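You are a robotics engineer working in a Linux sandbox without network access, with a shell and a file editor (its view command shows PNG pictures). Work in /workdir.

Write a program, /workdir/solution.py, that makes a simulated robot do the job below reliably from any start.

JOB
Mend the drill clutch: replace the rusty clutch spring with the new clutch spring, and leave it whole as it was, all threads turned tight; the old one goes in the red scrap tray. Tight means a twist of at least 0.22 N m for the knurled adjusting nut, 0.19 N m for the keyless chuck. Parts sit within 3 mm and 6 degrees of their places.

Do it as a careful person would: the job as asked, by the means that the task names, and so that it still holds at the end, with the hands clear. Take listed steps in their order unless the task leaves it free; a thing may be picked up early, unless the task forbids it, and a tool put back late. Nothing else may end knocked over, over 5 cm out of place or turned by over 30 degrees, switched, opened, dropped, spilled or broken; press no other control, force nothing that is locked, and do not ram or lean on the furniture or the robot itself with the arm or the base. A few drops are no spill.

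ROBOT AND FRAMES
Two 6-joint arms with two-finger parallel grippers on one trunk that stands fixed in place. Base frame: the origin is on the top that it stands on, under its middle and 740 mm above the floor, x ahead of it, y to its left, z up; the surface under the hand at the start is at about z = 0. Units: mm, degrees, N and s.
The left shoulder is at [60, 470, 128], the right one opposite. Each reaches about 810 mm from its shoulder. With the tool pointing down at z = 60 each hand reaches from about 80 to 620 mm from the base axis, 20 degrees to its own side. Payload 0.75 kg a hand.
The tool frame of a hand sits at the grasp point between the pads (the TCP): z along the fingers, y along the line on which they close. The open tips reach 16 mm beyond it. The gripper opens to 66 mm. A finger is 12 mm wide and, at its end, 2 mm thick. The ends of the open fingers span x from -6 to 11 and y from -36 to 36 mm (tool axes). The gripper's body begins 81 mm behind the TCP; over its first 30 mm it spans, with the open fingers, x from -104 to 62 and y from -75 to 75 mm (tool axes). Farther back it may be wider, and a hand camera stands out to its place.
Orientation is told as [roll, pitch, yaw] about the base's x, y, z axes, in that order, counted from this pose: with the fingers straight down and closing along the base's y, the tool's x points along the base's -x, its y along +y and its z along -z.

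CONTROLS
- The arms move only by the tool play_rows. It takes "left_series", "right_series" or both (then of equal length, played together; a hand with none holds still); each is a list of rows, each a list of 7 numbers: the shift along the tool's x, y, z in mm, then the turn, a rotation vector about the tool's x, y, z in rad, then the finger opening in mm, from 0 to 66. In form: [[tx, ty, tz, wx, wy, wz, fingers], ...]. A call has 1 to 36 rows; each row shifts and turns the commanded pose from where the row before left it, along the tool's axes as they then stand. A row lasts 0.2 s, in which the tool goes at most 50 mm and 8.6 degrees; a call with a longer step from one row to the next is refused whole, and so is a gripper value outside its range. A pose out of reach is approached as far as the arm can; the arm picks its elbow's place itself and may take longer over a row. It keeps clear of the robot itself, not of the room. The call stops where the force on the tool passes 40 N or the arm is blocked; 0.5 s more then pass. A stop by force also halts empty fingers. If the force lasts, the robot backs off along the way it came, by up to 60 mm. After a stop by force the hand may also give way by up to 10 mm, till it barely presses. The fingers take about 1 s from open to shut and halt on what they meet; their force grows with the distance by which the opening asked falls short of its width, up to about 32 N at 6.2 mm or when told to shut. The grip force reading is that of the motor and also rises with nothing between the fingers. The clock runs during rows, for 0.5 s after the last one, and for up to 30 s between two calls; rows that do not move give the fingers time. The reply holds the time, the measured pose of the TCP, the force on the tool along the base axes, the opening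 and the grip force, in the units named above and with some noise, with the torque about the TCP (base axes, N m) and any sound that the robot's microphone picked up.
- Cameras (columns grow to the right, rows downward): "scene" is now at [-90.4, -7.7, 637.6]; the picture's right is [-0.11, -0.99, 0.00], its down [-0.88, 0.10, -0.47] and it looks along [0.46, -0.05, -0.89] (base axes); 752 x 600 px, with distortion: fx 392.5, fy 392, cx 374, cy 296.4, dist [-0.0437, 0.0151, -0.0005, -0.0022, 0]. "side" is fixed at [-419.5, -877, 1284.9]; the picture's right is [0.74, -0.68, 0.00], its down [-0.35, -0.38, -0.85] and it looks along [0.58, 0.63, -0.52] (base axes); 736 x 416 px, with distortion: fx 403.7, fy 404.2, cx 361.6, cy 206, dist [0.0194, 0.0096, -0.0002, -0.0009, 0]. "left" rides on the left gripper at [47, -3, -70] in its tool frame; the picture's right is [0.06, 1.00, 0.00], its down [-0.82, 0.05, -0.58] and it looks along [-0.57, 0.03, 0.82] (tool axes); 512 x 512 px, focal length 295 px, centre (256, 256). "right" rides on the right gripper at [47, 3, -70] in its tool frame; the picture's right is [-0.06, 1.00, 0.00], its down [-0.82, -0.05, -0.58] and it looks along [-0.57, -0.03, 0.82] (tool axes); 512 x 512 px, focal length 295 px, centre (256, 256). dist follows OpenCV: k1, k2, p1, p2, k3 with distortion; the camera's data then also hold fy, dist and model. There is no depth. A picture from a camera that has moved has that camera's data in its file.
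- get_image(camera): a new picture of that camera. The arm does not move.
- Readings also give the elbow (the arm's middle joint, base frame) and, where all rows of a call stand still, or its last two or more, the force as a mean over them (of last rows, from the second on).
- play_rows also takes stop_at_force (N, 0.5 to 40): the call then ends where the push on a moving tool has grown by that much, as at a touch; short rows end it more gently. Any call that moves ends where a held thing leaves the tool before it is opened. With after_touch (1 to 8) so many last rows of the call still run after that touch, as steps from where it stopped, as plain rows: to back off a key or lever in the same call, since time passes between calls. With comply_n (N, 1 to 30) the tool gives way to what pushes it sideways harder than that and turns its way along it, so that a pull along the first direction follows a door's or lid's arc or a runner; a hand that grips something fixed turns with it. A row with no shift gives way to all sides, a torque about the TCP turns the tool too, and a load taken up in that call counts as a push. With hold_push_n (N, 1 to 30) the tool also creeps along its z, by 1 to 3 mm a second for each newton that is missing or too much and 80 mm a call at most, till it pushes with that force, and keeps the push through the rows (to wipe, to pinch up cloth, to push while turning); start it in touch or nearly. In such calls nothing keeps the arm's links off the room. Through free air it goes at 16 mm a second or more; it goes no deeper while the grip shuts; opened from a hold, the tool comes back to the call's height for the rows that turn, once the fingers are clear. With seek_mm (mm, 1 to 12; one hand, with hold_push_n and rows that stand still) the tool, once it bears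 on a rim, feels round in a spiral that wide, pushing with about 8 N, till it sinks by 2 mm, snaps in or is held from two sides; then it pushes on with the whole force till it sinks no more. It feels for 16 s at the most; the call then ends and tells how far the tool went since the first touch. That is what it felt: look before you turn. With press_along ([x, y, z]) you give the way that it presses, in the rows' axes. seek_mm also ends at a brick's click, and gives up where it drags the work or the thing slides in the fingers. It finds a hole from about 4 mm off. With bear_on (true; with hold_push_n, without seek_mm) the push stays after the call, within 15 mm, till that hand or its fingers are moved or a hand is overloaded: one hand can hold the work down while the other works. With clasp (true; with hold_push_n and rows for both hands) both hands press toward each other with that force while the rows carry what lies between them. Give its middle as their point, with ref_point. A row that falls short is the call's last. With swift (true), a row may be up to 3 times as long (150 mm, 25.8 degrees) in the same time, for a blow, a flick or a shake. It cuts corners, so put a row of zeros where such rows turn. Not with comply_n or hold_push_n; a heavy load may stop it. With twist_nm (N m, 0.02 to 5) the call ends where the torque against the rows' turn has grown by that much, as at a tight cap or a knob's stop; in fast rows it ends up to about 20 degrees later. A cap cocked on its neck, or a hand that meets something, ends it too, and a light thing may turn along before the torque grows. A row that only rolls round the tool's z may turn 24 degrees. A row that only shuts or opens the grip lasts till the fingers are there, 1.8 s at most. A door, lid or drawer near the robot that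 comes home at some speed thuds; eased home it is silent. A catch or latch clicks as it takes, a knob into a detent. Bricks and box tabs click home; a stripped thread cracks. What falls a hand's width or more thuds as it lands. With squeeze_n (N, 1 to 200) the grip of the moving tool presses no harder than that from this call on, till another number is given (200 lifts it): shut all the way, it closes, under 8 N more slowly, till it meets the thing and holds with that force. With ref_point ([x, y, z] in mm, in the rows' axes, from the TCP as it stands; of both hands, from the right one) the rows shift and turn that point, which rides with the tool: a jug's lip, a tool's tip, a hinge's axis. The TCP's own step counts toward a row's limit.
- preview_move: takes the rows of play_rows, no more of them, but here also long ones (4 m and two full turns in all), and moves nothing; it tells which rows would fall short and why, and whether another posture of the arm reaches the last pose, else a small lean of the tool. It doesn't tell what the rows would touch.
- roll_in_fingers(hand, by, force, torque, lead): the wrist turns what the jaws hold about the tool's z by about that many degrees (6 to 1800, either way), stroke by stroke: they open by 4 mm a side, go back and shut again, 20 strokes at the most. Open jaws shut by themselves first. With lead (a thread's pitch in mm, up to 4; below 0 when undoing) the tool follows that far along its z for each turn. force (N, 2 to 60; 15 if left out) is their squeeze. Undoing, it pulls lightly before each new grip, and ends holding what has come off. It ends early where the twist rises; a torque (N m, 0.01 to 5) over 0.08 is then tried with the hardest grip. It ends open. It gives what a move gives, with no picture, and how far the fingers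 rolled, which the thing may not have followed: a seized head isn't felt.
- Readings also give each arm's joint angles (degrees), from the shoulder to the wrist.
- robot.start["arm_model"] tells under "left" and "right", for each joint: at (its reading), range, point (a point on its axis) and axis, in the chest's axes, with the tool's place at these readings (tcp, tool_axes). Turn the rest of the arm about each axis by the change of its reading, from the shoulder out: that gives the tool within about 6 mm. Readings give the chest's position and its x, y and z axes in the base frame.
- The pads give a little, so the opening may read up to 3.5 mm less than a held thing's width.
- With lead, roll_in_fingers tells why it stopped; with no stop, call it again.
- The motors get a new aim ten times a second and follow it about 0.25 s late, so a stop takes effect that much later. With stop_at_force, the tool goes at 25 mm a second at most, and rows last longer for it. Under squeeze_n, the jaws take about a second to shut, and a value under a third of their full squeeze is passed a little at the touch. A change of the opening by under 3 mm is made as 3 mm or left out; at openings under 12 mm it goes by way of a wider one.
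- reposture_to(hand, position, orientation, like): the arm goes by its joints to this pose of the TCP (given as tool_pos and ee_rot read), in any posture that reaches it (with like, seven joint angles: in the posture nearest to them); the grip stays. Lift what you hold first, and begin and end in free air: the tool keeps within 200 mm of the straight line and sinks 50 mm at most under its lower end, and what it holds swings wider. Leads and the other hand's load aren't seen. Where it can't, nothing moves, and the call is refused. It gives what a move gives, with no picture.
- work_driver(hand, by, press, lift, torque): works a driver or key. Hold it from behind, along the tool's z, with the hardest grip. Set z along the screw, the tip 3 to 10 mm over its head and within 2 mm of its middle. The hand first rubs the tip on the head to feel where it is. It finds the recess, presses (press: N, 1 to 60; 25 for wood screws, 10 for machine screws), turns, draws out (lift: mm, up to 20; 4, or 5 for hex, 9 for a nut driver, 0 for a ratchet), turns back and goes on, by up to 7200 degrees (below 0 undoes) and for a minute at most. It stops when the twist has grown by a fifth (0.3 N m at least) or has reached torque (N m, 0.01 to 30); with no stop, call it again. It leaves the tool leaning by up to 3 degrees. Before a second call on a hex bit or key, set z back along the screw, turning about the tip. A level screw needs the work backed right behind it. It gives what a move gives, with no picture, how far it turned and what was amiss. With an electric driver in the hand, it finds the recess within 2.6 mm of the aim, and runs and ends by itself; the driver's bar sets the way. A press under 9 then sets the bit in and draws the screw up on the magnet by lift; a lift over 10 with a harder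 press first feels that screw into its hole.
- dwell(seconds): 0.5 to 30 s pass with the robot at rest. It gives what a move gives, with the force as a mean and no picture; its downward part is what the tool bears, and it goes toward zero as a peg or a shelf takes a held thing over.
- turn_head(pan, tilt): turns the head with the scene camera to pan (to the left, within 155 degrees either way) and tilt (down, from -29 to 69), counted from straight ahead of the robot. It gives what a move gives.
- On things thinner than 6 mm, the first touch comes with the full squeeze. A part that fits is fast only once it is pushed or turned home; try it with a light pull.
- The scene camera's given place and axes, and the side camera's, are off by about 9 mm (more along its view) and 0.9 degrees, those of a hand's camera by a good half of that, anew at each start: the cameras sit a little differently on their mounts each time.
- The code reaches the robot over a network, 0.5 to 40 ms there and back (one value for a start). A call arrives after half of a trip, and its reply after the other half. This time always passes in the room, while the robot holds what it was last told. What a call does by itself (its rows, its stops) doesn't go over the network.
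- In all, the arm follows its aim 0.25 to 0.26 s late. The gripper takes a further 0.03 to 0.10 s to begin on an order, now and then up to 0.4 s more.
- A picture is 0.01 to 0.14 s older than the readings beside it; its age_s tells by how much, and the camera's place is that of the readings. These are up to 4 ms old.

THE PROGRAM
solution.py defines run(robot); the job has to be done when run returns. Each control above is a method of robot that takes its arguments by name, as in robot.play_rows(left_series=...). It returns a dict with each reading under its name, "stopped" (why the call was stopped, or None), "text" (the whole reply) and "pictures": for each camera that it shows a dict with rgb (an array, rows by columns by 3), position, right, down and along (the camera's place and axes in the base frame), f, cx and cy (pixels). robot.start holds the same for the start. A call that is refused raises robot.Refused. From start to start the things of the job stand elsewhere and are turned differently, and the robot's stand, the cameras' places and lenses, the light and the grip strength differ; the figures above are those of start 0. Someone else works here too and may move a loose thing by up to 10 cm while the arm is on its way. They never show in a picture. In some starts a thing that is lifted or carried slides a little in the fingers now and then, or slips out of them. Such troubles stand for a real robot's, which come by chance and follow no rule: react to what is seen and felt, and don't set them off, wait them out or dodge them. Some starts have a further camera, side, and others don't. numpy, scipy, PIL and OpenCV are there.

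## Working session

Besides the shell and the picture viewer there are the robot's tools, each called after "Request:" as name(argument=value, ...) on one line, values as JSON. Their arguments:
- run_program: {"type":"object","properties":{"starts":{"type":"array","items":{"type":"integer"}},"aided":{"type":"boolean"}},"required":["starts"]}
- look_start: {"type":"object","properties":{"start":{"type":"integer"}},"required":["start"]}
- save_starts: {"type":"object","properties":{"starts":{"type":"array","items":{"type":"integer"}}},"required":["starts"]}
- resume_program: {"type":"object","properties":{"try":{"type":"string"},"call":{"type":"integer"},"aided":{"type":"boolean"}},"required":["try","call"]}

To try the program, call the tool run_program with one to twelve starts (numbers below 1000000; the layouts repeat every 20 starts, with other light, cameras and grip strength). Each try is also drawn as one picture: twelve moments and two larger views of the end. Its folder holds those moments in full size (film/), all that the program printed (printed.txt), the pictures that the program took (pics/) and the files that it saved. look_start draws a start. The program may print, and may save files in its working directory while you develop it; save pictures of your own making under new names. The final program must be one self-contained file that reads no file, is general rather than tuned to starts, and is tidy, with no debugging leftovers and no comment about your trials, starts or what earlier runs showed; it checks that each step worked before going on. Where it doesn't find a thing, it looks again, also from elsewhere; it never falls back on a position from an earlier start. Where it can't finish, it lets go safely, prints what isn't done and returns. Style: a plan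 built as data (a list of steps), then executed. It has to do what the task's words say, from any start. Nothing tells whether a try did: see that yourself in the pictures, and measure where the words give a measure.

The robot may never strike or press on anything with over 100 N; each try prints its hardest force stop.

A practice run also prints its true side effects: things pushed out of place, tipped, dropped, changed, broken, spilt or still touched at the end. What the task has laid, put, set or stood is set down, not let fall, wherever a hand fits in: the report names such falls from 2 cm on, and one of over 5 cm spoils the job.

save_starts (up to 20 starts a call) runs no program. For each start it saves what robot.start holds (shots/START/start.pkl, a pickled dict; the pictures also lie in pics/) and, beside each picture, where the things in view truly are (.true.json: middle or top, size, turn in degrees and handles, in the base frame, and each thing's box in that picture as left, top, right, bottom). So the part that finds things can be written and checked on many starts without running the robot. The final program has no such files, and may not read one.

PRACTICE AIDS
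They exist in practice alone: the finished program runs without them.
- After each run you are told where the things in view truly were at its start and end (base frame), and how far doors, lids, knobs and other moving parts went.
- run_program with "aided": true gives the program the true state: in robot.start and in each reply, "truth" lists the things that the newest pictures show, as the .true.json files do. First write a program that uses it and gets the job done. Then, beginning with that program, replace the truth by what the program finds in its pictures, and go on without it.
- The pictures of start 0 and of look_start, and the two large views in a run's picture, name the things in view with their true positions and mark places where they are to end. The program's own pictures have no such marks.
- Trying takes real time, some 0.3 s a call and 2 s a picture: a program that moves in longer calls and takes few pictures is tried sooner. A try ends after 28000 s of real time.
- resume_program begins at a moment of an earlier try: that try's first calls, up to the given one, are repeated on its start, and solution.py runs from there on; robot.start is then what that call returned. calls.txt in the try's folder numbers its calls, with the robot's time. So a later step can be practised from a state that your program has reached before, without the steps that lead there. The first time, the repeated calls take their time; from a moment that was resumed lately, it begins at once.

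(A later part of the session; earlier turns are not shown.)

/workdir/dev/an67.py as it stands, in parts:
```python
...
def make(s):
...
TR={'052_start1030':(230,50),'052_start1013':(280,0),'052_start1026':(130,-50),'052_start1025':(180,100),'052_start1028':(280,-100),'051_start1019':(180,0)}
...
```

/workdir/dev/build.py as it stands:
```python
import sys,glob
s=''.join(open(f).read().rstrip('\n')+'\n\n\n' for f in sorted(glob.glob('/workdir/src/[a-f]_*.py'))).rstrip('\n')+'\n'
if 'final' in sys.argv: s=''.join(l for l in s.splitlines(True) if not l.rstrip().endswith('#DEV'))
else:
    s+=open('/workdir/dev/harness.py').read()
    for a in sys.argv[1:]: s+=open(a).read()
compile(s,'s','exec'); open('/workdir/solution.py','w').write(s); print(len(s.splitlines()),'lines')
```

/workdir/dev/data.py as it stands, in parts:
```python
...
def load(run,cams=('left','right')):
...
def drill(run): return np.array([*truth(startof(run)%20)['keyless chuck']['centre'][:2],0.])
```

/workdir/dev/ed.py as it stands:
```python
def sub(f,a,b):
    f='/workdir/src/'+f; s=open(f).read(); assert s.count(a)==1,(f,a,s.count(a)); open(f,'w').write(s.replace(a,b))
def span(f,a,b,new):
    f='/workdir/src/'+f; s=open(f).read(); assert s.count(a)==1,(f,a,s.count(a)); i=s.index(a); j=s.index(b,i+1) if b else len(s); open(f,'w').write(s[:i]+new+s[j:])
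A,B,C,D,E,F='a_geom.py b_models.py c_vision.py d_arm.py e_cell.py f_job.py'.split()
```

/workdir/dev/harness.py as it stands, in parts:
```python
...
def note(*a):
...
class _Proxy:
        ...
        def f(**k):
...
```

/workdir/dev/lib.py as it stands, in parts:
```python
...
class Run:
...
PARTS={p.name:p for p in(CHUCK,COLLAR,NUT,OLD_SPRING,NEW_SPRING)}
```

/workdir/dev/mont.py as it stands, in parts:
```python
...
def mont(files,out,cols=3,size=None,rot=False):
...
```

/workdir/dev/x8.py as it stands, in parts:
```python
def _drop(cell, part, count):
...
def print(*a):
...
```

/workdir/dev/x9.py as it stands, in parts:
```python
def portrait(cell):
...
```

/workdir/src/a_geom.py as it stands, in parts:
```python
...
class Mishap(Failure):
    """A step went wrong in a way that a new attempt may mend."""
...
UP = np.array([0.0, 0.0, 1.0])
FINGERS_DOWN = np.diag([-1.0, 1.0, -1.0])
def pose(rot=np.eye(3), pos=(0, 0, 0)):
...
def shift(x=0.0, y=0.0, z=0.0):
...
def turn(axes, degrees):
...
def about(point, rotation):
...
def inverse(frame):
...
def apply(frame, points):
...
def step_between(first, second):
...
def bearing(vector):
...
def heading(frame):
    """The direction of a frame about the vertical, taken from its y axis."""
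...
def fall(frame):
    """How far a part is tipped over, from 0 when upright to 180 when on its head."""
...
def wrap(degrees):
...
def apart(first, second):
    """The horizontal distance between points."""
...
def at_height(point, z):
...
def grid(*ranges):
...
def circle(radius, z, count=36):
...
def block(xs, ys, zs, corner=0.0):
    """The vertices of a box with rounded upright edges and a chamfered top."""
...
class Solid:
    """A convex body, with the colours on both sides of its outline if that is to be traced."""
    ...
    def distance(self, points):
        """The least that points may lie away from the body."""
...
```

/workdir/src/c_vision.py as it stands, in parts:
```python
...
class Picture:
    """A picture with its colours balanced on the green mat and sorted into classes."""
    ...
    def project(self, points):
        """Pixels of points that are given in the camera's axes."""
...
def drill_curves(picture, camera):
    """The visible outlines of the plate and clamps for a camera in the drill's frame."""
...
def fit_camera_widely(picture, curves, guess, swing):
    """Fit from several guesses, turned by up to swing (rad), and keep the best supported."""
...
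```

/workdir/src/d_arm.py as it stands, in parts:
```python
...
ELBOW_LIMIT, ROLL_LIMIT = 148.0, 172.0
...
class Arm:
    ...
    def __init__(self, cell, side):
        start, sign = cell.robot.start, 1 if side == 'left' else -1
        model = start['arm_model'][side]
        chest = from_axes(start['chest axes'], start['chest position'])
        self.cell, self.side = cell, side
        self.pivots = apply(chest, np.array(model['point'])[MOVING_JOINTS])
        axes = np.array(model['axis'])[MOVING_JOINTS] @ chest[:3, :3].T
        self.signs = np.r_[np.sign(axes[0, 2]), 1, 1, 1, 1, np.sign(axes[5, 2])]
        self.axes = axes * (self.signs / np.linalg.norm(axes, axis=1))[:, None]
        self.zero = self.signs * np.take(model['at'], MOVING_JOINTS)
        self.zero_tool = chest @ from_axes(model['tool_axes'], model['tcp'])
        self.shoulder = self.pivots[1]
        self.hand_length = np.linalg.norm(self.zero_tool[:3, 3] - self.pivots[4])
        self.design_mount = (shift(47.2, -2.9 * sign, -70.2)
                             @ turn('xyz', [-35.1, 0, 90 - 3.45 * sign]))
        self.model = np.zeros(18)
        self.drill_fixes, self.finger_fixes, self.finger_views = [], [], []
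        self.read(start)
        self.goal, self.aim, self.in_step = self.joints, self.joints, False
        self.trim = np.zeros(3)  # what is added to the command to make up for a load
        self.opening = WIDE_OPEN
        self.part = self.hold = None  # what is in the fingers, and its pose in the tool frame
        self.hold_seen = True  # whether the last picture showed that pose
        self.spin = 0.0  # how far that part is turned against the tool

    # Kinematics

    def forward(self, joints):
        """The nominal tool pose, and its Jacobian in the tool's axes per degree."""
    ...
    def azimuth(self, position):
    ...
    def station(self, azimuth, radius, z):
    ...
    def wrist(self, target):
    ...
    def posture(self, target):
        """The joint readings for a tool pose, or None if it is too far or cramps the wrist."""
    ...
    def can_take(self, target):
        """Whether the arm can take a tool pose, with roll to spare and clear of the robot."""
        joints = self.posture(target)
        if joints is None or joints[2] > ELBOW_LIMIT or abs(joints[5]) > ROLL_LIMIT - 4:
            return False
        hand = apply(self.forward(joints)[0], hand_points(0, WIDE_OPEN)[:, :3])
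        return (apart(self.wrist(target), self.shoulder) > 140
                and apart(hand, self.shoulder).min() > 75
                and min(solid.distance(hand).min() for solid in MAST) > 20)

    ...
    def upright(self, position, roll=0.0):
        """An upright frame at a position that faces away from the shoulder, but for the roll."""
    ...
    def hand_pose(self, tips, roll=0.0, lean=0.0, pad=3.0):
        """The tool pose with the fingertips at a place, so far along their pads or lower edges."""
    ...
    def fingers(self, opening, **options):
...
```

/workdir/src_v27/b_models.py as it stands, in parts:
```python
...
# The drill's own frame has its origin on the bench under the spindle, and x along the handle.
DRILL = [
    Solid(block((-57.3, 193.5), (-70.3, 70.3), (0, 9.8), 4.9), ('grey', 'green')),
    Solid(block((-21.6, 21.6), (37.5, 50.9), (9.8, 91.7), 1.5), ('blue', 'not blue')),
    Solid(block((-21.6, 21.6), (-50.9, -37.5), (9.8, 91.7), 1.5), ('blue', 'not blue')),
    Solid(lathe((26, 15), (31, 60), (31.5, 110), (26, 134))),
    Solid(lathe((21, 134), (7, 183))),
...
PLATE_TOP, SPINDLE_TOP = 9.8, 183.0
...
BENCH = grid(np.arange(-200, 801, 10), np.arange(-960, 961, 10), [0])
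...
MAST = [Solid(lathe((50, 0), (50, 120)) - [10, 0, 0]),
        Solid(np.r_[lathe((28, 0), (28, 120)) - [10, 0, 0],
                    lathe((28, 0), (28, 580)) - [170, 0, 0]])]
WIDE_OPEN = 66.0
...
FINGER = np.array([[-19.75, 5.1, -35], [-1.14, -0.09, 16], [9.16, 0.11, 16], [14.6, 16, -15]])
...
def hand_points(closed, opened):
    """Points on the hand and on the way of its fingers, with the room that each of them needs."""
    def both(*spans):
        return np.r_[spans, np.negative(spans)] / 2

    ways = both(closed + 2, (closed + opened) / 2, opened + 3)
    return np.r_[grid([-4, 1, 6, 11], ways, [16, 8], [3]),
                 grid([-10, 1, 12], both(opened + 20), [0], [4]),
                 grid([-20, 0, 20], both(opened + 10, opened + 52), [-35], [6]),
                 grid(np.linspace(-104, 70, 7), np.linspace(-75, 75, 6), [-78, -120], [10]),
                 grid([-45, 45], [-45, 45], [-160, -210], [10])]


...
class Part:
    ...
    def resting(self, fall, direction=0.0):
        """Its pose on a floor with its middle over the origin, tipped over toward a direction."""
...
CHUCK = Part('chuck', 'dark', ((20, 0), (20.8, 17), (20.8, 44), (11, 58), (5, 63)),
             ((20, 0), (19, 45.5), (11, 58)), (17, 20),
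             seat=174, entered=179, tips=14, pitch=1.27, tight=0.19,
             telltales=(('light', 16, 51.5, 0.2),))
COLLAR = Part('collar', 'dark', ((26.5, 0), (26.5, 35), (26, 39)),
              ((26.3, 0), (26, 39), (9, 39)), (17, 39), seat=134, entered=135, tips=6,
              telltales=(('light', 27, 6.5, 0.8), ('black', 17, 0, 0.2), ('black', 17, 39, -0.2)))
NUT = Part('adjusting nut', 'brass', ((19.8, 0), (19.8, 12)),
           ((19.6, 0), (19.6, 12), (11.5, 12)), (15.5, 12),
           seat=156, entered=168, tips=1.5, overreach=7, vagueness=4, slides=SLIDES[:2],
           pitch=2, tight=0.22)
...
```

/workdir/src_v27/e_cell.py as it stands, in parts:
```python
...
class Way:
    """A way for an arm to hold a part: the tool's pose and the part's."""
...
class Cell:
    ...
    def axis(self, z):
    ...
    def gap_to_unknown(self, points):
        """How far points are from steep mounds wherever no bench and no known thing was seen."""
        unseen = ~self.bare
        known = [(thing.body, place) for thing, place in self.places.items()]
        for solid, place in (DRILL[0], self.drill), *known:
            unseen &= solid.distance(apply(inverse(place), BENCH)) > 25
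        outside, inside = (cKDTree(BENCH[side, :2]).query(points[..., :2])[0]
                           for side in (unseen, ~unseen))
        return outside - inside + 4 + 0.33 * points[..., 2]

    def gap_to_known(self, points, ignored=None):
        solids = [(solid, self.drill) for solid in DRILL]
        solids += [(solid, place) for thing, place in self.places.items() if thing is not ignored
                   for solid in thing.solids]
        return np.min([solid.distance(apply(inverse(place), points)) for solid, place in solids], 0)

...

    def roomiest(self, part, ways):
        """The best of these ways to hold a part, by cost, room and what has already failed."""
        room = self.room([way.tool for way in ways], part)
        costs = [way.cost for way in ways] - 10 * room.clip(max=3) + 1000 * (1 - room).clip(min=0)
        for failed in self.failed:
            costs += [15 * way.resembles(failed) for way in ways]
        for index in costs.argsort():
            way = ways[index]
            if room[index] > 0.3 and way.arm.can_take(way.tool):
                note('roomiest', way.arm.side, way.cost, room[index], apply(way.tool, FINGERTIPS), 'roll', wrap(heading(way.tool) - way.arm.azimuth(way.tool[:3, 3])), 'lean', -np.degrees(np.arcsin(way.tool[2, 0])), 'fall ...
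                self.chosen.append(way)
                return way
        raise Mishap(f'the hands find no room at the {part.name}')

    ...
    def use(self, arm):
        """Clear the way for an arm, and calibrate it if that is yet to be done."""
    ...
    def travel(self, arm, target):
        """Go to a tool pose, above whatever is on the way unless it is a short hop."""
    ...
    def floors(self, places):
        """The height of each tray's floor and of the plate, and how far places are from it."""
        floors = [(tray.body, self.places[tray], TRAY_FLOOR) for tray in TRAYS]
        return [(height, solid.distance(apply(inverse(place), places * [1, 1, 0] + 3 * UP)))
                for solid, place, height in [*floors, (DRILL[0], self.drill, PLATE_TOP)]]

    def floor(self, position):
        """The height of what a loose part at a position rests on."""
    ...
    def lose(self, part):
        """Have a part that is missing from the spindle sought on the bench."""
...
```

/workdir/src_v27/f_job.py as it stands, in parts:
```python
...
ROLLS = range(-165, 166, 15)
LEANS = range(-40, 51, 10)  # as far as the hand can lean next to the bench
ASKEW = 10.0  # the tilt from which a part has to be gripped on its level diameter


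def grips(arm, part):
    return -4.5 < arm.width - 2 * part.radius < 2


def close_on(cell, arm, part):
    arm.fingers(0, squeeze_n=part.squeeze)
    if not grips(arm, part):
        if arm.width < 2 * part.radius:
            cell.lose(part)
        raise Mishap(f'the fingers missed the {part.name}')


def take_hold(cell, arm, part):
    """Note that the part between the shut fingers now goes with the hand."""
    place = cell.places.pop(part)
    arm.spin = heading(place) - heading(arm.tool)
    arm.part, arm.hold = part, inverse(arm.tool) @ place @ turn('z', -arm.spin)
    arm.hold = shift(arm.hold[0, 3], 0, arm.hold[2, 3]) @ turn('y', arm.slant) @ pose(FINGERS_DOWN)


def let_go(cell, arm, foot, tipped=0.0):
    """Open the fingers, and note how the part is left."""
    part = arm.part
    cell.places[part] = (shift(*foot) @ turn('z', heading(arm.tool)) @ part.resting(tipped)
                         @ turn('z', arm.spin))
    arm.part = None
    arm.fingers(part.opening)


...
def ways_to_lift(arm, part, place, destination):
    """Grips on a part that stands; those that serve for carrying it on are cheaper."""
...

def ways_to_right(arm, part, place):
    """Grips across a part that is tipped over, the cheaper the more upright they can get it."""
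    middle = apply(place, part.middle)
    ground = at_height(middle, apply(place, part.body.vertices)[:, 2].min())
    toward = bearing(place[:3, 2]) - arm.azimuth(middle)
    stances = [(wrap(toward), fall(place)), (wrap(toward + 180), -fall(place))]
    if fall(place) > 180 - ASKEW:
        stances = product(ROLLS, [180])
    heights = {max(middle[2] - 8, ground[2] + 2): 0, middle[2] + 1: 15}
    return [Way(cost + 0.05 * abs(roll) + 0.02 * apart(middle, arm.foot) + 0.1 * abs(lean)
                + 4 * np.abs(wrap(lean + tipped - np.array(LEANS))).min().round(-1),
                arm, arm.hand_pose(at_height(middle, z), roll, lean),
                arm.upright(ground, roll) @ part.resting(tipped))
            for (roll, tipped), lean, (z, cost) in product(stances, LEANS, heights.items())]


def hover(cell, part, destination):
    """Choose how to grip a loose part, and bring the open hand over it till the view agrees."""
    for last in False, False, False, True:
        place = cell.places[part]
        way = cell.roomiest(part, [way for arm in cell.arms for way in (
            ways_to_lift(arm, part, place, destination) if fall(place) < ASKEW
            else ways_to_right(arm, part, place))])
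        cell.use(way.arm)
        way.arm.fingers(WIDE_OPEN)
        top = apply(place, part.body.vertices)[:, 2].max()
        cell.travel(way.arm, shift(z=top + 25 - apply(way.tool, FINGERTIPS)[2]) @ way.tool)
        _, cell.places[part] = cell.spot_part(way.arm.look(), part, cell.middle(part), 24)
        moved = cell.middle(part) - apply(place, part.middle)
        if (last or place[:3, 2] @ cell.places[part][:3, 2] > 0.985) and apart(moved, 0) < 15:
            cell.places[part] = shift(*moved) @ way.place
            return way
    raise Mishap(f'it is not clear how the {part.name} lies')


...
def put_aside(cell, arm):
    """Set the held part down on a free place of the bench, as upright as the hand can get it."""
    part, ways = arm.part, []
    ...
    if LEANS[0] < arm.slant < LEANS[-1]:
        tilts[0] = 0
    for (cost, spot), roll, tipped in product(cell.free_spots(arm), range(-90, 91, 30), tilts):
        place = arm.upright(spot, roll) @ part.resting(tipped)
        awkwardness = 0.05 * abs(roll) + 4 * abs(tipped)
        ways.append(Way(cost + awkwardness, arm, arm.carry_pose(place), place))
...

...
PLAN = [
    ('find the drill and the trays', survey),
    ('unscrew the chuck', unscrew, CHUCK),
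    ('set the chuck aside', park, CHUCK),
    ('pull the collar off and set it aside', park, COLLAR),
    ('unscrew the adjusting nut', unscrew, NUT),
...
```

View /tmp/a.png

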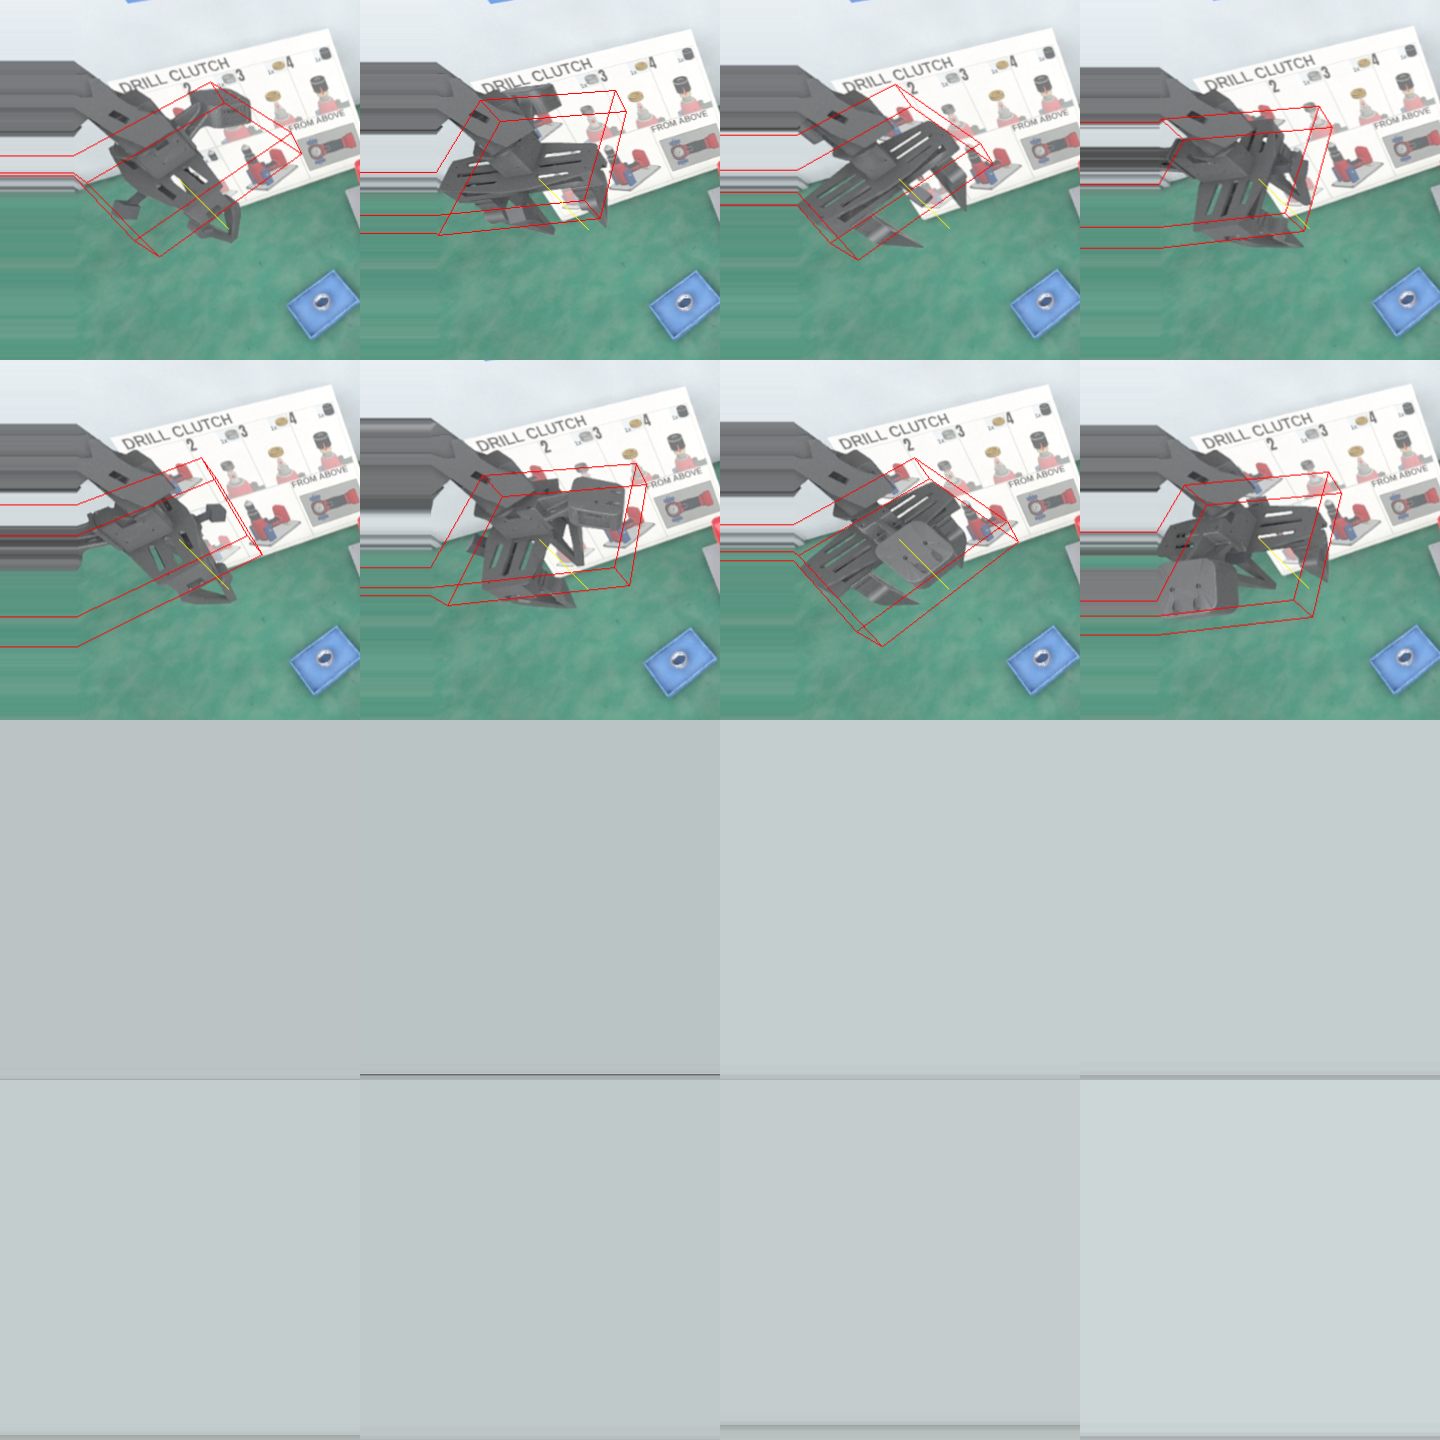

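```bash
cd /workdir/dev && cat > an71.py <<'EOF'
from lib import *
out=pickle.load(open('/workdir/runs/054_start1/portrait.pkl','rb'))[:8]
R=Run('054_start1'); drill=R.poses[max(R.poses)]['drill']
def und(d):
    rgb=d['rgb']
    if rgb.ndim<3: rgb=cv2.imdecode(rgb,1)
    K=np.array([[d['f'],0,d['cx']-.5],[0,d['fy'],d['cy']-.5],[0,0,1]]); K2=K.copy(); K2[1,1]=d['f']
    return dict(d,rgb=cv2.undistort(rgb,K,np.array(d['dist']),None,K2))
pic=Picture(und(out[0][1])); fix=fit_camera_widely(pic,lambda c:drill_curves(pic,c),inverse(drill)@pic.pose,0.02); print(fix.support,fix.expected)
P=drill@fix.camera
boxes=[([-36,26],[-75,75],[-72,-105]),([-104,-50],[-25,25],[-80,-125]),([30,62],[-14,14],[-62,-90]),([-35,35],[-35,35],[-105,-190])]
ims=[];k=3
for i in (0,1,2,4,5,6):
    tool,d=out[i]; pic=Picture(und(d)); im=cv2.resize((255*(und(d)['rgb'][:,:,::-1]/255.)**.6).astype(np.uint8),None,fx=k,fy=k,interpolation=cv2.INTER_CUBIC)
    pr=lambda p:(pic.project(apply(inverse(P)@tool,p))+.5)*k
    for b,col in zip(boxes,[(0,0,255),(0,255,255),(255,0,255),(255,255,0)]):
        uv=pr(grid(*b)).astype(int)
        for a in range(8):
            for c in range(a):
                if bin(a^c).count('1')==1: cv2.line(im,tuple(uv[a]),tuple(uv[c]),col,1)
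    for uv in pr(np.r_[FINGER+[0,33,0],(FINGER+[0,33,0])*[1,-1,1]]).astype(int): cv2.circle(im,tuple(uv),3,(0,255,0),-1)
    ims.append(cv2.getRectSubPix(im,(600,600),tuple(map(float,pr(np.array([[0,0,-81.]]))[0]))))
mont(ims,'/tmp/a.png',3)
EOF
python3 an71.py
```

```text
96 103
```

View /tmp/a.png

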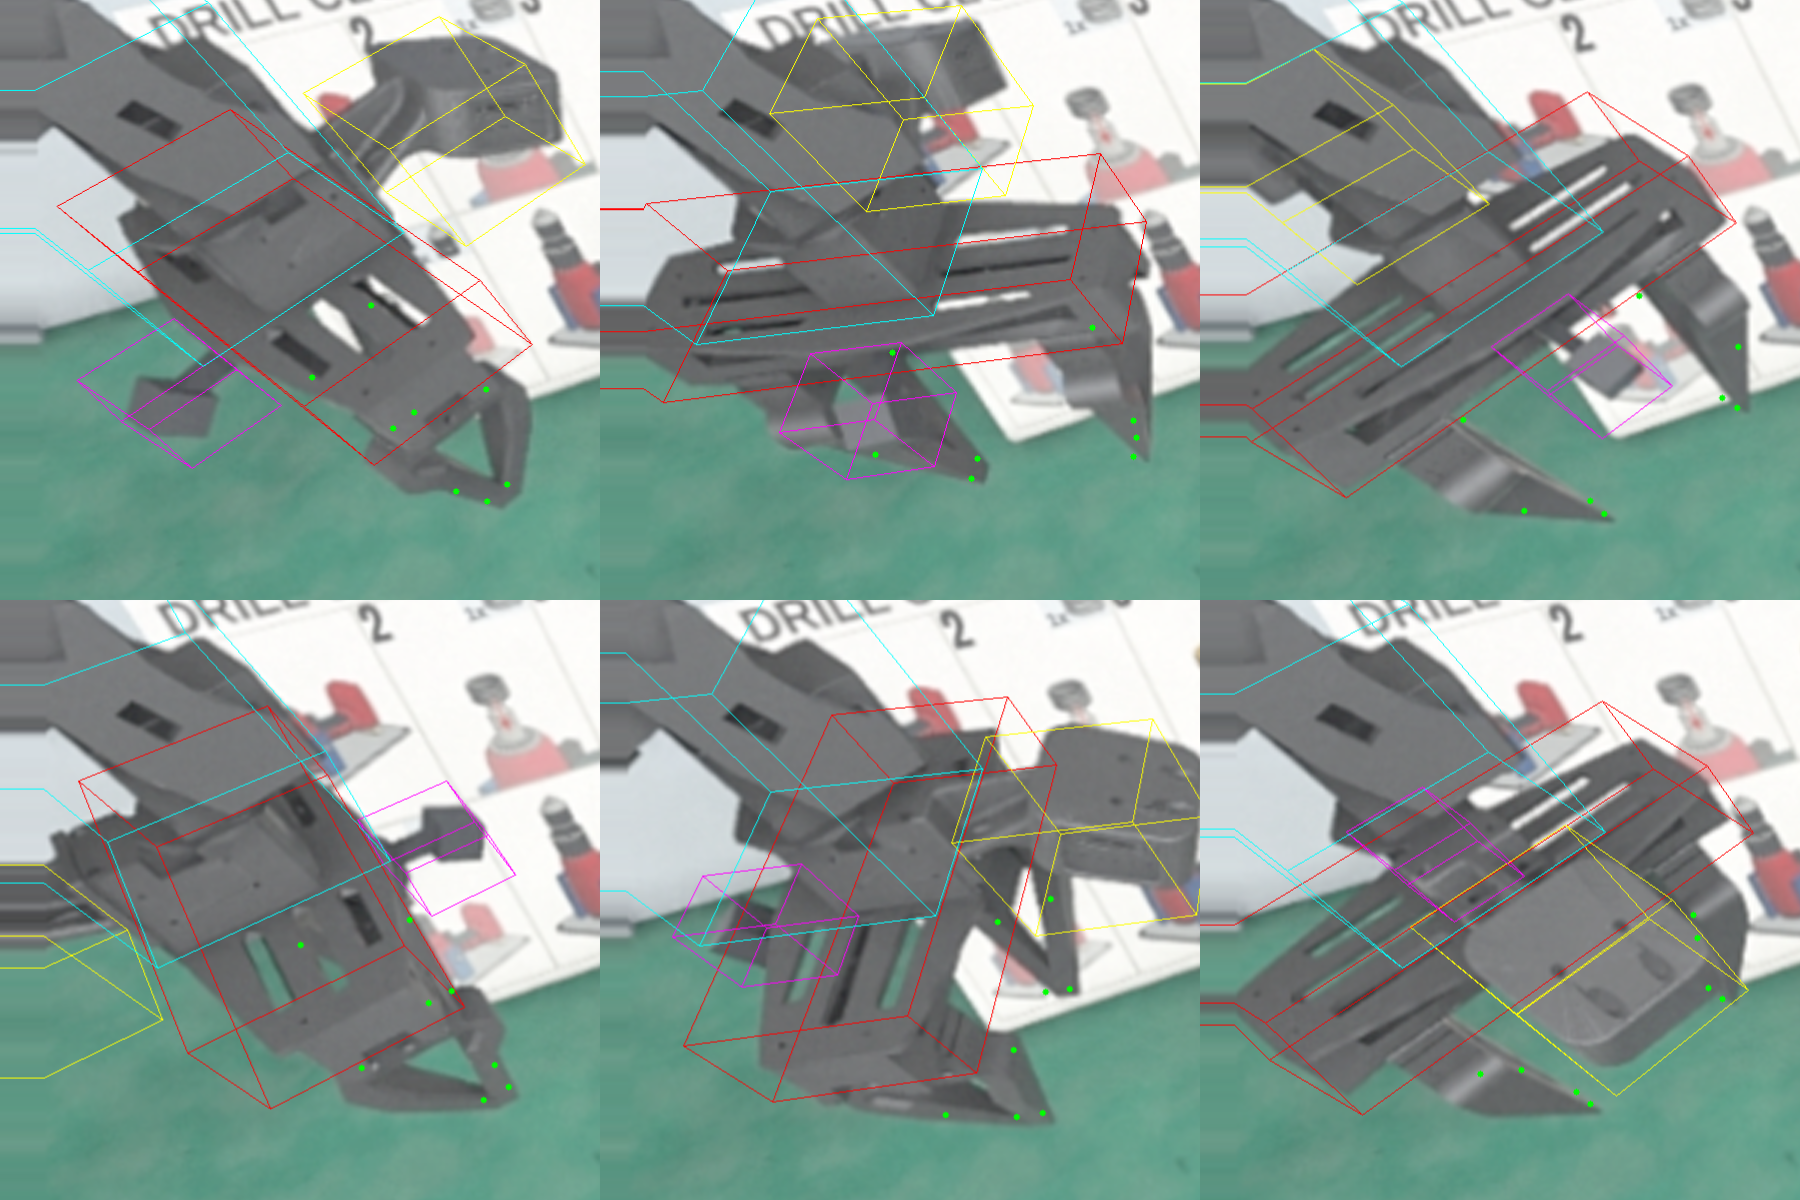

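```bash
cd /workdir/dev && cat > an72.py <<'EOF'
from lib import *
import lib, an67
from an67 import make,TR
from multiprocessing import Pool
old_points=lib.hand_points
def cross(closed, opened):
    def both(*spans):
        return np.r_[spans, np.negative(spans)] / 2
    ways = both(closed + 2, (closed + opened) / 2, opened + 3)
    return np.r_[grid([-4, 1, 6, 11], ways, [16, 8], [3]),
                 grid([-10, 1, 12], both(opened + 20), [0], [4]),
                 grid([-20, 0, 20], both(opened + 10, opened + 52), [-35], [6]),
                 grid([-32, -4, 24], np.linspace(-75, 75, 7), [-72, -105], [10]),
                 grid([-104, -80, -55], [-25, 0, 25], [-82, -130], [10]),
                 grid([40, 62], [-14, 14], [-62, -90], [10]),
                 grid([-40, 0, 40], [-40, 0, 40], [-130, -170, -210], [10])]
def can(arm,target,margin):
    joints = arm.posture(target)
    if joints is None or joints[2] > ELBOW_LIMIT or abs(joints[5]) > ROLL_LIMIT - 4: return False
    hand = apply(arm.forward(joints)[0], lib.hand_points(0, WIDE_OPEN)[:, :3])
    return apart(arm.wrist(target), arm.shoulder) > 140 and apart(hand, arm.shoulder).min() > 75 and min(solid.distance(hand).min() for solid in MAST) > margin
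def job(a):
    s,name,tipped=a; c=make(s); part=PARTS[name]; rng=np.random.default_rng(hash(s[-3:])%1 + int(s[-4:])); out=[]
    c.places.pop(CHUCK,None)
    if part is not CHUCK: c.places.pop(COLLAR,None)
    while len(out)<20:
        pos=c.axis(0)+apply(turn('z',rng.uniform(0,360)),[np.sqrt(rng.uniform(50**2,200**2)),0,0]); place=shift(*at_height(pos,c.floor(pos)))@part.resting(tipped,rng.uniform(0,360))
        V=apply(place,part.body.vertices); c.places.pop(part,None)
        if c.gap_to_known(V+0.5*UP).min()<0 or MAST[0].distance(V).min()<0: continue
        c.places[part]=place; row=[*apply(inverse(c.drill),pos)[:2]]
        def best(ways,margin):
            room=c.room([w.tool for w in ways],part)
            return next((r for r,w in sorted(zip(room,ways),key=lambda x:-x[0]) if r>0.3 and can(w.arm,w.tool,margin)),0)
        ways=[w for arm in c.arms for w in (ways_to_right(arm,part,place) if tipped else ways_to_lift(arm,part,place,()))]
        lib.hand_points=old_points; row.append(best(ways,20))
        lib.hand_points=cross; row+= [best(ways,20),best(ways,8)]
        mid=apply(place,part.middle)
        if tipped: more=[Way(0,w.arm,about(mid,turn('z',k))@w.tool,w.place) for w in ways for k in (-30,-15,15,30)]
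        else: more=[Way(0,arm,arm.hand_pose(apply(place,part.tips*UP),roll,lean),place) for arm in c.arms for roll in ROLLS for lean in (-40,-32,50)]
        row.append(max(row[-1],best(more,8)))
        out.append(row)
    return np.array(out)
if __name__=='__main__':
  res={}
  with Pool(2) as P:
    for name,tipped in (('chuck',90),('adjusting nut',90),('adjusting nut',0),('collar',0),('collar',90)):
        o=np.vstack(P.map(job,[(s,name,tipped) for s in TR])); res[name,tipped]=o
        print(name,tipped,'>0.3',(o[:,2:]>.3).mean(0).round(2),'>1',(o[:,2:]>1).mean(0).round(2),flush=True)
  pickle.dump(res,open('/tmp/res72.pkl','wb'))
EOF
time OMP_NUM_THREADS=1 OPENBLAS_NUM_THREADS=1 python3 an72.py
```

```text
chuck 90 >0.3 [0.72 0.78 0.79 0.92] >1 [0.68 0.73 0.75 0.88]
adjusting nut 90 >0.3 [0.69 0.75 0.77 0.88] >1 [0.64 0.71 0.72 0.85]
adjusting nut 0 >0.3 [0.75 0.76 0.79 0.79] >1 [0.72 0.75 0.78 0.78]
collar 0 >0.3 [0.96 0.97 0.98 0.98] >1 [0.95 0.96 0.97 0.98]
collar 90 >0.3 [0.81 0.86 0.88 0.96] >1 [0.72 0.78 0.78 0.93]
real	5m50.627s
user	11m12.444s
sys	0m0.546s
```

```bash
cd /workdir/dev && cat > an73.py <<'EOF'
from lib import *
res=pickle.load(open(sys.argv[1],'rb')); ims=[]
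for key in list(res)[:3]:
    o=res[key]; im=np.full((440,440,3),255,np.uint8); f=lambda p:(np.array([-p[...,1],-p[...,0]]).T*-1+220).astype(int)
    for s in DRILL: cv2.polylines(im,[cv2.convexHull(f(s.vertices))],True,(120,120,120))
    for r in o: cv2.circle(im,tuple(f(r[:2])),4,(0,160,0) if r[-1]>1 else (0,200,255) if r[-1]>.3 else (0,0,255),-1)
    cv2.putText(im,str(key),(5,15),0,.5,(0,0,0)); ims.append(im)
cv2.imwrite('/tmp/a.png',np.hstack(ims))
EOF
python3 an73.py /tmp/res72.pkl
```

```text
(no output)
```

View /tmp/a.png

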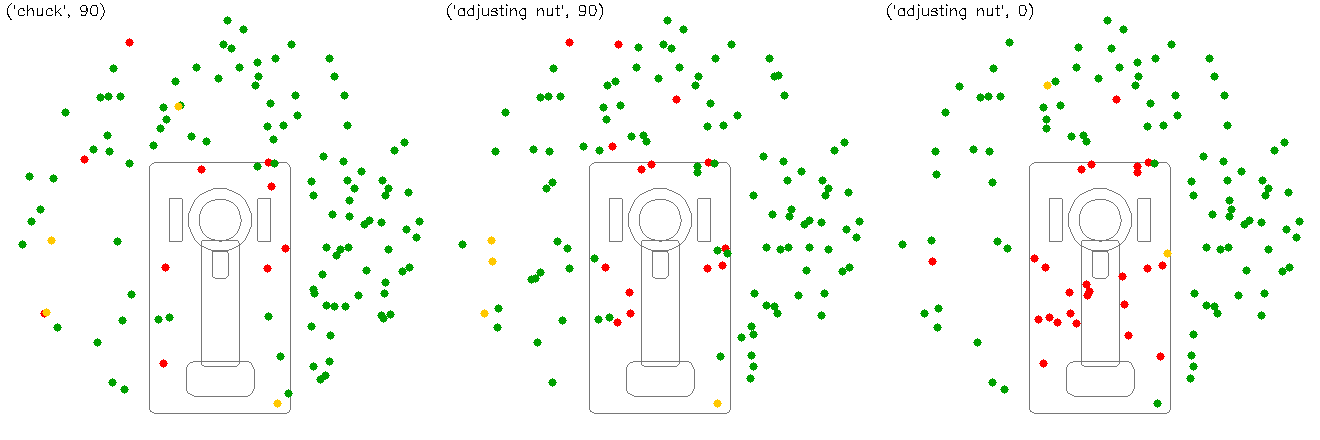

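```bash
cd /workdir/dev && cat > e76.py <<'EOF'
from ed import *
sub(B, """                 grid(np.linspace(-104, 70, 7), np.linspace(-75, 75, 6), [-78, -120], [10]),
                 grid([-45, 45], [-45, 45], [-160, -210], [10])]
""", """                 grid([-32, -4, 24], np.linspace(-75, 75, 7), [-72, -105], [10]),
                 grid([-104, -80, -55], [-25, 0, 25], [-82, -130], [10]),
                 grid([40, 62], [-14, 14], [-62, -90], [10]),
                 grid([-40, 0, 40], [-40, 0, 40], [-130, -170, -210], [10])]
""")
sub(D, """        self.spin = 0.0  # how far that part is turned against the tool
""", """        self.spin = 0.0  # how far that part is turned against the tool
        self.skew = 0.0  # how far from square the fingers shut on a part that lay on its side
""")
span(E, "    def gap_to_known(self, points, ignored=None):", "    def roomiest(", '''    def gap_to_known(self, points, *ignored):
        solids = [(solid, self.drill) for solid in DRILL if solid not in ignored]
        solids += [(solid, self.worker.base) for solid in MAST if self.worker]
        solids += [(solid, place) for thing, place in self.places.items() if thing not in ignored
                   for solid in thing.solids]
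        return np.min([solid.distance(apply(inverse(place), points)) for solid, place in solids], 0)

    def clearance(self, points, *ignored):
        """How far points are from everything, including a wall at the far edge of the bench."""
        to_wall = np.percentile(BENCH[self.bare, 0], 99) - points[..., 0]
        return np.min([self.gap_to_known(points, *ignored), self.gap_to_unknown(points), to_wall], 0)

    def room(self, tools, part=None):
        """How many times the room that it needs the open hand has on coming down to these poses."""
        widths = (2 * part.radius, part.opening) if part else (0, WIDE_OPEN)
        points, needed = np.split(hand_points(*widths), [3], axis=1)
        hands = np.array([apply(tool, points) for tool in tools])
        floor = self.floor(self.middle(part)) if part in self.places else 0
        ignored = [part, PLATE] if floor == PLATE_TOP else [part]
        gaps = (self.clearance(hands, *ignored), self.gap_to_known(hands + 45 * UP, part),
                np.where(points[:, 2] < -50, hands[..., 2] - floor, np.inf))
        return (np.min(gaps, axis=0) / needed.T).min(1)

''')
sub(B, """DRILL = [
    Solid(block((-57.3, 193.5), (-70.3, 70.3), (0, 9.8), 4.9), ('grey', 'green')),
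""", """PLATE = Solid(block((-57.3, 193.5), (-70.3, 70.3), (0, 9.8), 4.9), ('grey', 'green'))
DRILL = [
    PLATE,
""")
sub(E, "in (DRILL[0], self.drill), *known", "in (PLATE, self.drill), *known")
sub(E, "(DRILL[0], self.drill, PLATE_TOP)", "(PLATE, self.drill, PLATE_TOP)")
span(F, "def grips(arm, part):", "def let_go(", '''def grips(arm, part):
    return -4.5 < arm.width - 2 * part.radius < 2 + arm.skew / 2


def close_on(cell, arm, part):
    place = cell.places[part]
    arm.skew = abs(wrap(heading(place) - heading(arm.tool))) * (fall(place) > ASKEW)
    arm.fingers(0, squeeze_n=part.squeeze)
    if not grips(arm, part):
        if arm.width < 2 * part.radius:
            cell.lose(part)
        raise Mishap(f'the fingers missed the {part.name}')


def take_hold(cell, arm, part):
    """Note that the part between the shut fingers now goes with the hand."""
    spin = heading(cell.places[part]) - heading(arm.tool)
    place = about(cell.middle(part), turn('z', -spin)) @ cell.places.pop(part)
    arm.part, arm.hold, arm.spin = part, inverse(arm.tool) @ place, spin * (fall(place) < ASKEW)
    arm.hold = shift(arm.hold[0, 3], 0, arm.hold[2, 3]) @ turn('y', arm.slant) @ pose(FINGERS_DOWN)


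''')
span(F, "def ways_to_right(", "def hover(", '''def ways_to_right(arm, part, place):
    """Grips across a part that is tipped over, the cheaper the more upright they can get it."""
    middle = apply(place, part.middle)
    ground = at_height(middle, apply(place, part.body.vertices)[:, 2].min())
    toward = bearing(place[:3, 2]) - arm.azimuth(middle)
    stances = [(wrap(toward), fall(place)), (wrap(toward + 180), -fall(place))]
    if fall(place) > 180 - ASKEW:
        stances = product(ROLLS, [180])
    heights = {max(middle[2] - 8, ground[2] + 2): 0, middle[2] + 1: 15}
    skews = [skew for skew in SKEWS if not skew or (
        abs(fall(place) - 90) < 30 and 2 * part.radius + abs(skew) / 2 + 4 < part.opening)]
    return [Way(cost + 0.05 * abs(roll) + 0.02 * apart(middle, arm.foot) + 0.1 * abs(lean)
                + 4 * np.abs(wrap(lean + tipped - np.array(LEANS))).min().round(-1)
                + 15 * abs(skew), arm, arm.hand_pose(at_height(middle, z), roll + skew, lean),
                arm.upright(ground, roll) @ part.resting(tipped))
            for (roll, tipped), lean, skew, (z, cost)
            in product(stances, LEANS, skews, heights.items())]


''')
sub(F, """ASKEW = 10.0""", """SKEWS = 0, -14, 14, -28, 28  # for getting a part that lies on its side out of a narrow place
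ASKEW = 10.0""")
sub(F, """        tilts[0] = 0
""", """        tilts[0] = 0
    if arm.skew > ASKEW:
        tilts = [np.copysign(90, arm.slant)]
""")
EOF
python3 e76.py && cd .. && cat > dev/x10.py <<'EOF'

def probe(cell):
    rng = np.random.default_rng(0); out = []
    for arm in cell.arms:
        cell.use(arm); cell.travel(arm, arm.hand_pose(arm.station(arm.azimuth(np.array([170., 0, 0])), 330, 270)))
        n = 0
        while n < 130:
            tips = apply(arm.base @ turn('z', rng.uniform(-170, 170)), [rng.uniform(70, 190), 0, 12]) - [10, 0, 0]
            T = arm.hand_pose(tips, rng.uniform(-160, 160), rng.uniform(-40, 50))
            j = arm.posture(T); ju = arm.posture(shift(z=120) @ T)
            if j is None or ju is None or abs(j[5]) > 165: continue
            F = arm.forward(j)[0]; hand = apply(F, hand_points(0, 66)[:, :3])
            d = [s.distance(hand).min() for s in MAST]
            if not -10 < min(d) < 45: continue
            tools = [arm.forward(x)[0] for x in [*np.linspace(arm.aim, ju, 5), j]]
            r = cell.robot._r.preview_move(**{arm.side + '_series': [[*map(float, step_between(a, b)), 66.] for a, b in zip(tools, tools[1:])]})
            out.append((arm.side, d, j, F, r['text'])); n += 1
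    pickle.dump(out, open('probe.pkl', 'wb'))
PLAN[:] = [PLAN[0], ('probe', probe), PLAN[-1]]
EOF
python3 dev/build.py dev/x10.py
```

```text
1987 lines
```

Request:
run_program(starts=[1], aided=true)

```text
start 1: the program ran to its end; ended at 63 s after 293 calls; force stops 0; side effects: none; picture: runs/055_start1/film.png
truly, at the start (base frame, mm): clutch spring middle [220.0, 87.0, 12.0], turned -72.0 degrees; clutch collar middle [280.0, -100.0, 154.0], turned -90.0 degrees; keyless chuck middle [280.0, -100.0, 206.0], turned -90.0 degrees; red scrap tray top [290.0, -300.0, 4.0], turned -90.0 degrees; scrap tray middle [290.0, -300.0, 13.0], turned -90.0 degrees
truly, at the end (base frame, mm): clutch spring middle [220.0, 87.0, 12.0], turned -72.0 degrees; clutch collar middle [280.0, -100.0, 154.0], turned -90.0 degrees; keyless chuck middle [280.0, -100.0, 206.0], turned -90.0 degrees; red scrap tray top [290.0, -300.0, 4.0], turned -90.0 degrees; scrap tray middle [290.0, -300.0, 13.0], turned -90.0 degrees
The new spring is in, the drill is whole and tight, and the old spring is scrapped.
clock 63.4 calls 33 pics 12 cpu 13 MB 237
```

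```bash
cd /workdir/dev && python3 - <<'EOF'
import pickle,re,numpy as np,collections
o=pickle.load(open('/workdir/runs/055_start1/probe.pkl','rb'))
c=collections.Counter(re.sub(r'-?[\d.]+','N',x[4])[:230] for x in o)
for k,v in c.most_common(6): print(v,repr(k))
bad=np.array(['short' in x[4] and 'no row' not in x[4].lower() for x in o]); d=np.array([x[1] for x in o])
for lo in range(-10,45,5):
    m=(d.min(1)>=lo)&(d.min(1)<lo+5); print(lo,m.sum(),bad[m].sum(), 'foot-bound', (m&(d[:,0]<d[:,1])).sum(), (bad&m&(d[:,0]<d[:,1])).sum())
EOF
```

```text
219 'every row is in reach'
7 "left hand would fall short: row N (row N: the arm would meet the robot's body; short by N mm and N degrees; no clear posture reaches the last pose from here; it does with the tool turned by [N, N, N] degrees about the base axes)"
6 "left hand would fall short: row N, N, N (row N: the arm would meet the robot's body; short by N mm and N degrees; another posture of the arm reaches the last pose)"
6 "right hand would fall short: row N, N, N (row N: the arm would meet the robot's body; short by N mm and N degrees; another posture of the arm reaches the last pose)"
4 "right hand would fall short: row N (row N: the arm would meet the robot's body; short by N mm and N degrees; no clear posture reaches the last pose from here)"
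3 "left hand would fall short: row N (row N: the arm would meet the robot's body; short by N mm and N degrees; another posture of the arm reaches the last pose)"
-10 20 7 foot-bound 13 3
-5 28 7 foot-bound 25 5
0 26 4 foot-bound 18 2
5 30 14 foot-bound 19 7
10 24 3 foot-bound 14 0
15 26 3 foot-bound 22 0
20 19 2 foot-bound 17 1
25 31 0 foot-bound 30 0
30 17 0 foot-bound 16 0
35 22 1 foot-bound 19 0
40 17 0 foot-bound 12 0
```

```bash
cd /workdir/dev && python3 - <<'EOF'
from ed import *
sub(D,"for solid in MAST) > 20)","for solid in MAST) > 8)")
EOF
cat > an74.py <<'EOF'
from lib import *
from an67 import make,TR
from multiprocessing import Pool
def job(a):
    s,name,tipped=a; c=make(s); c.worker=c.arms[0]; part=PARTS[name]; rng=np.random.default_rng(int(s[-4:])); out=[]
    c.places.pop(CHUCK,None)
    if part is not CHUCK: c.places.pop(COLLAR,None)
    while len(out)<25:
        pos=c.axis(0)+apply(turn('z',rng.uniform(0,360)),[np.sqrt(rng.uniform(50**2,200**2)),0,0]); place=shift(*at_height(pos,c.floor(pos)))@part.resting(tipped,rng.uniform(0,360))
        V=apply(place,part.body.vertices); c.places.pop(part,None)
        if c.gap_to_known(V+0.5*UP).min()<0: continue
        c.places[part]=place; row=[*apply(inverse(c.drill),pos)[:2]]
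        ways=[w for arm in c.arms for w in (ways_to_right(arm,part,place) if tipped else ways_to_lift(arm,part,place,()))]
        try: w=c.roomiest(part,ways); row+=[abs(wrap(heading(w.place)-heading(w.tool)))*bool(tipped),c.room([w.tool],part)[0]]
        except Mishap: row+=[0,0]
        out.append(row)
    return np.array(out)
if __name__=='__main__':
  res={}
  with Pool(2) as P:
    for name,tipped in (('chuck',90),('adjusting nut',90),('adjusting nut',0),('collar',90)):
        o=np.vstack(P.map(job,[(s,name,tipped) for s in TR])); res[name,tipped]=o
        print(name,tipped,'>0.3',(o[:,3]>.3).mean().round(2),'>0.8',(o[:,3]>.8).mean().round(2),'skewed',(o[:,2]>5).mean().round(2),flush=True)
  pickle.dump(res,open('/tmp/res74.pkl','wb'))
EOF
time OMP_NUM_THREADS=1 OPENBLAS_NUM_THREADS=1 python3 an74.py; python3 an73.py /tmp/res74.pkl
```

```text
chuck 90 >0.3 0.92 >0.8 0.9 skewed 0.18
adjusting nut 90 >0.3 0.89 >0.8 0.87 skewed 0.18
adjusting nut 0 >0.3 0.89 >0.8 0.87 skewed 0.0
collar 90 >0.3 0.94 >0.8 0.91 skewed 0.13
real	2m36.106s
user	5m2.569s
sys	0m0.414s
```

View /tmp/a.png

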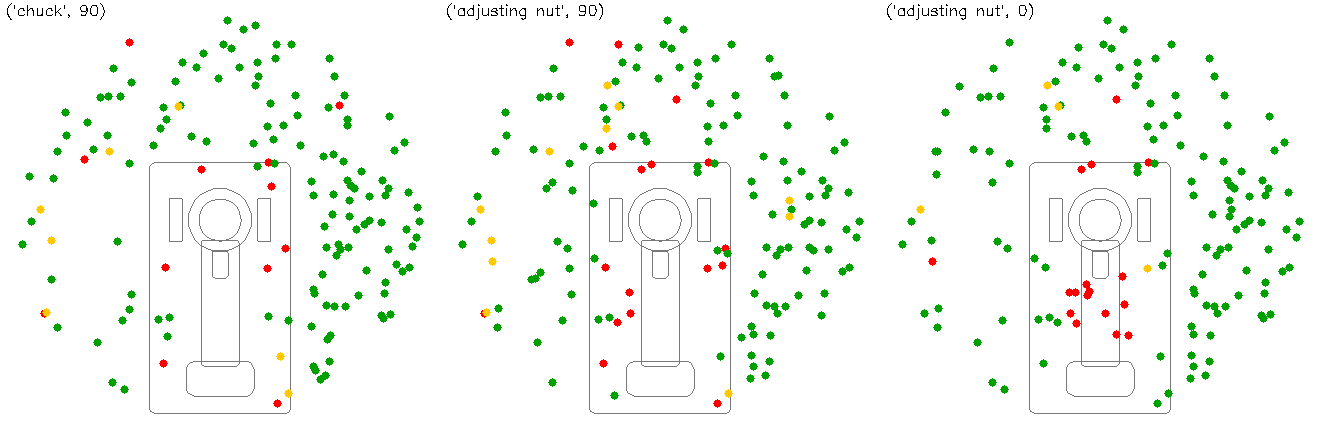

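```bash
cd /workdir && cp dev/x8.py dev/x11.py && cat >> dev/x11.py <<'EOF'
_ways = ways_to_right
def ways_to_right(arm, part, place):
    ways = _ways(arm, part, place)
    if _ST.get('force'):
        for w in ways:
            s = abs(wrap(heading(w.place) - heading(w.tool)))
            w.cost += -15 * s + 3 * abs(s - _ST['force'])
    return ways
_close_on = close_on
def close_on(cell, arm, part):
    try: _close_on(cell, arm, part)
    finally:
        if arm.skew > 8: note('SKEW', part.name, round(arm.skew), 'excess', arm.width - 2 * part.radius); _ST['force'] = 0
def drops(cell, part, n):
    for count in range(n):
        _ST['force'] = (28, 14)[count % 2]
        if not _drop(cell, part, 2 * count): break
PLAN[:] = [PLAN[0], PLAN[1], ('drop chuck', drops, CHUCK, 3), ('drop collar', drops, COLLAR, 2), PLAN[4], ('drop nut', drops, NUT, 3), PLAN[-1]]
EOF
python3 dev/build.py dev/x11.py
```

```text
2016 lines
```

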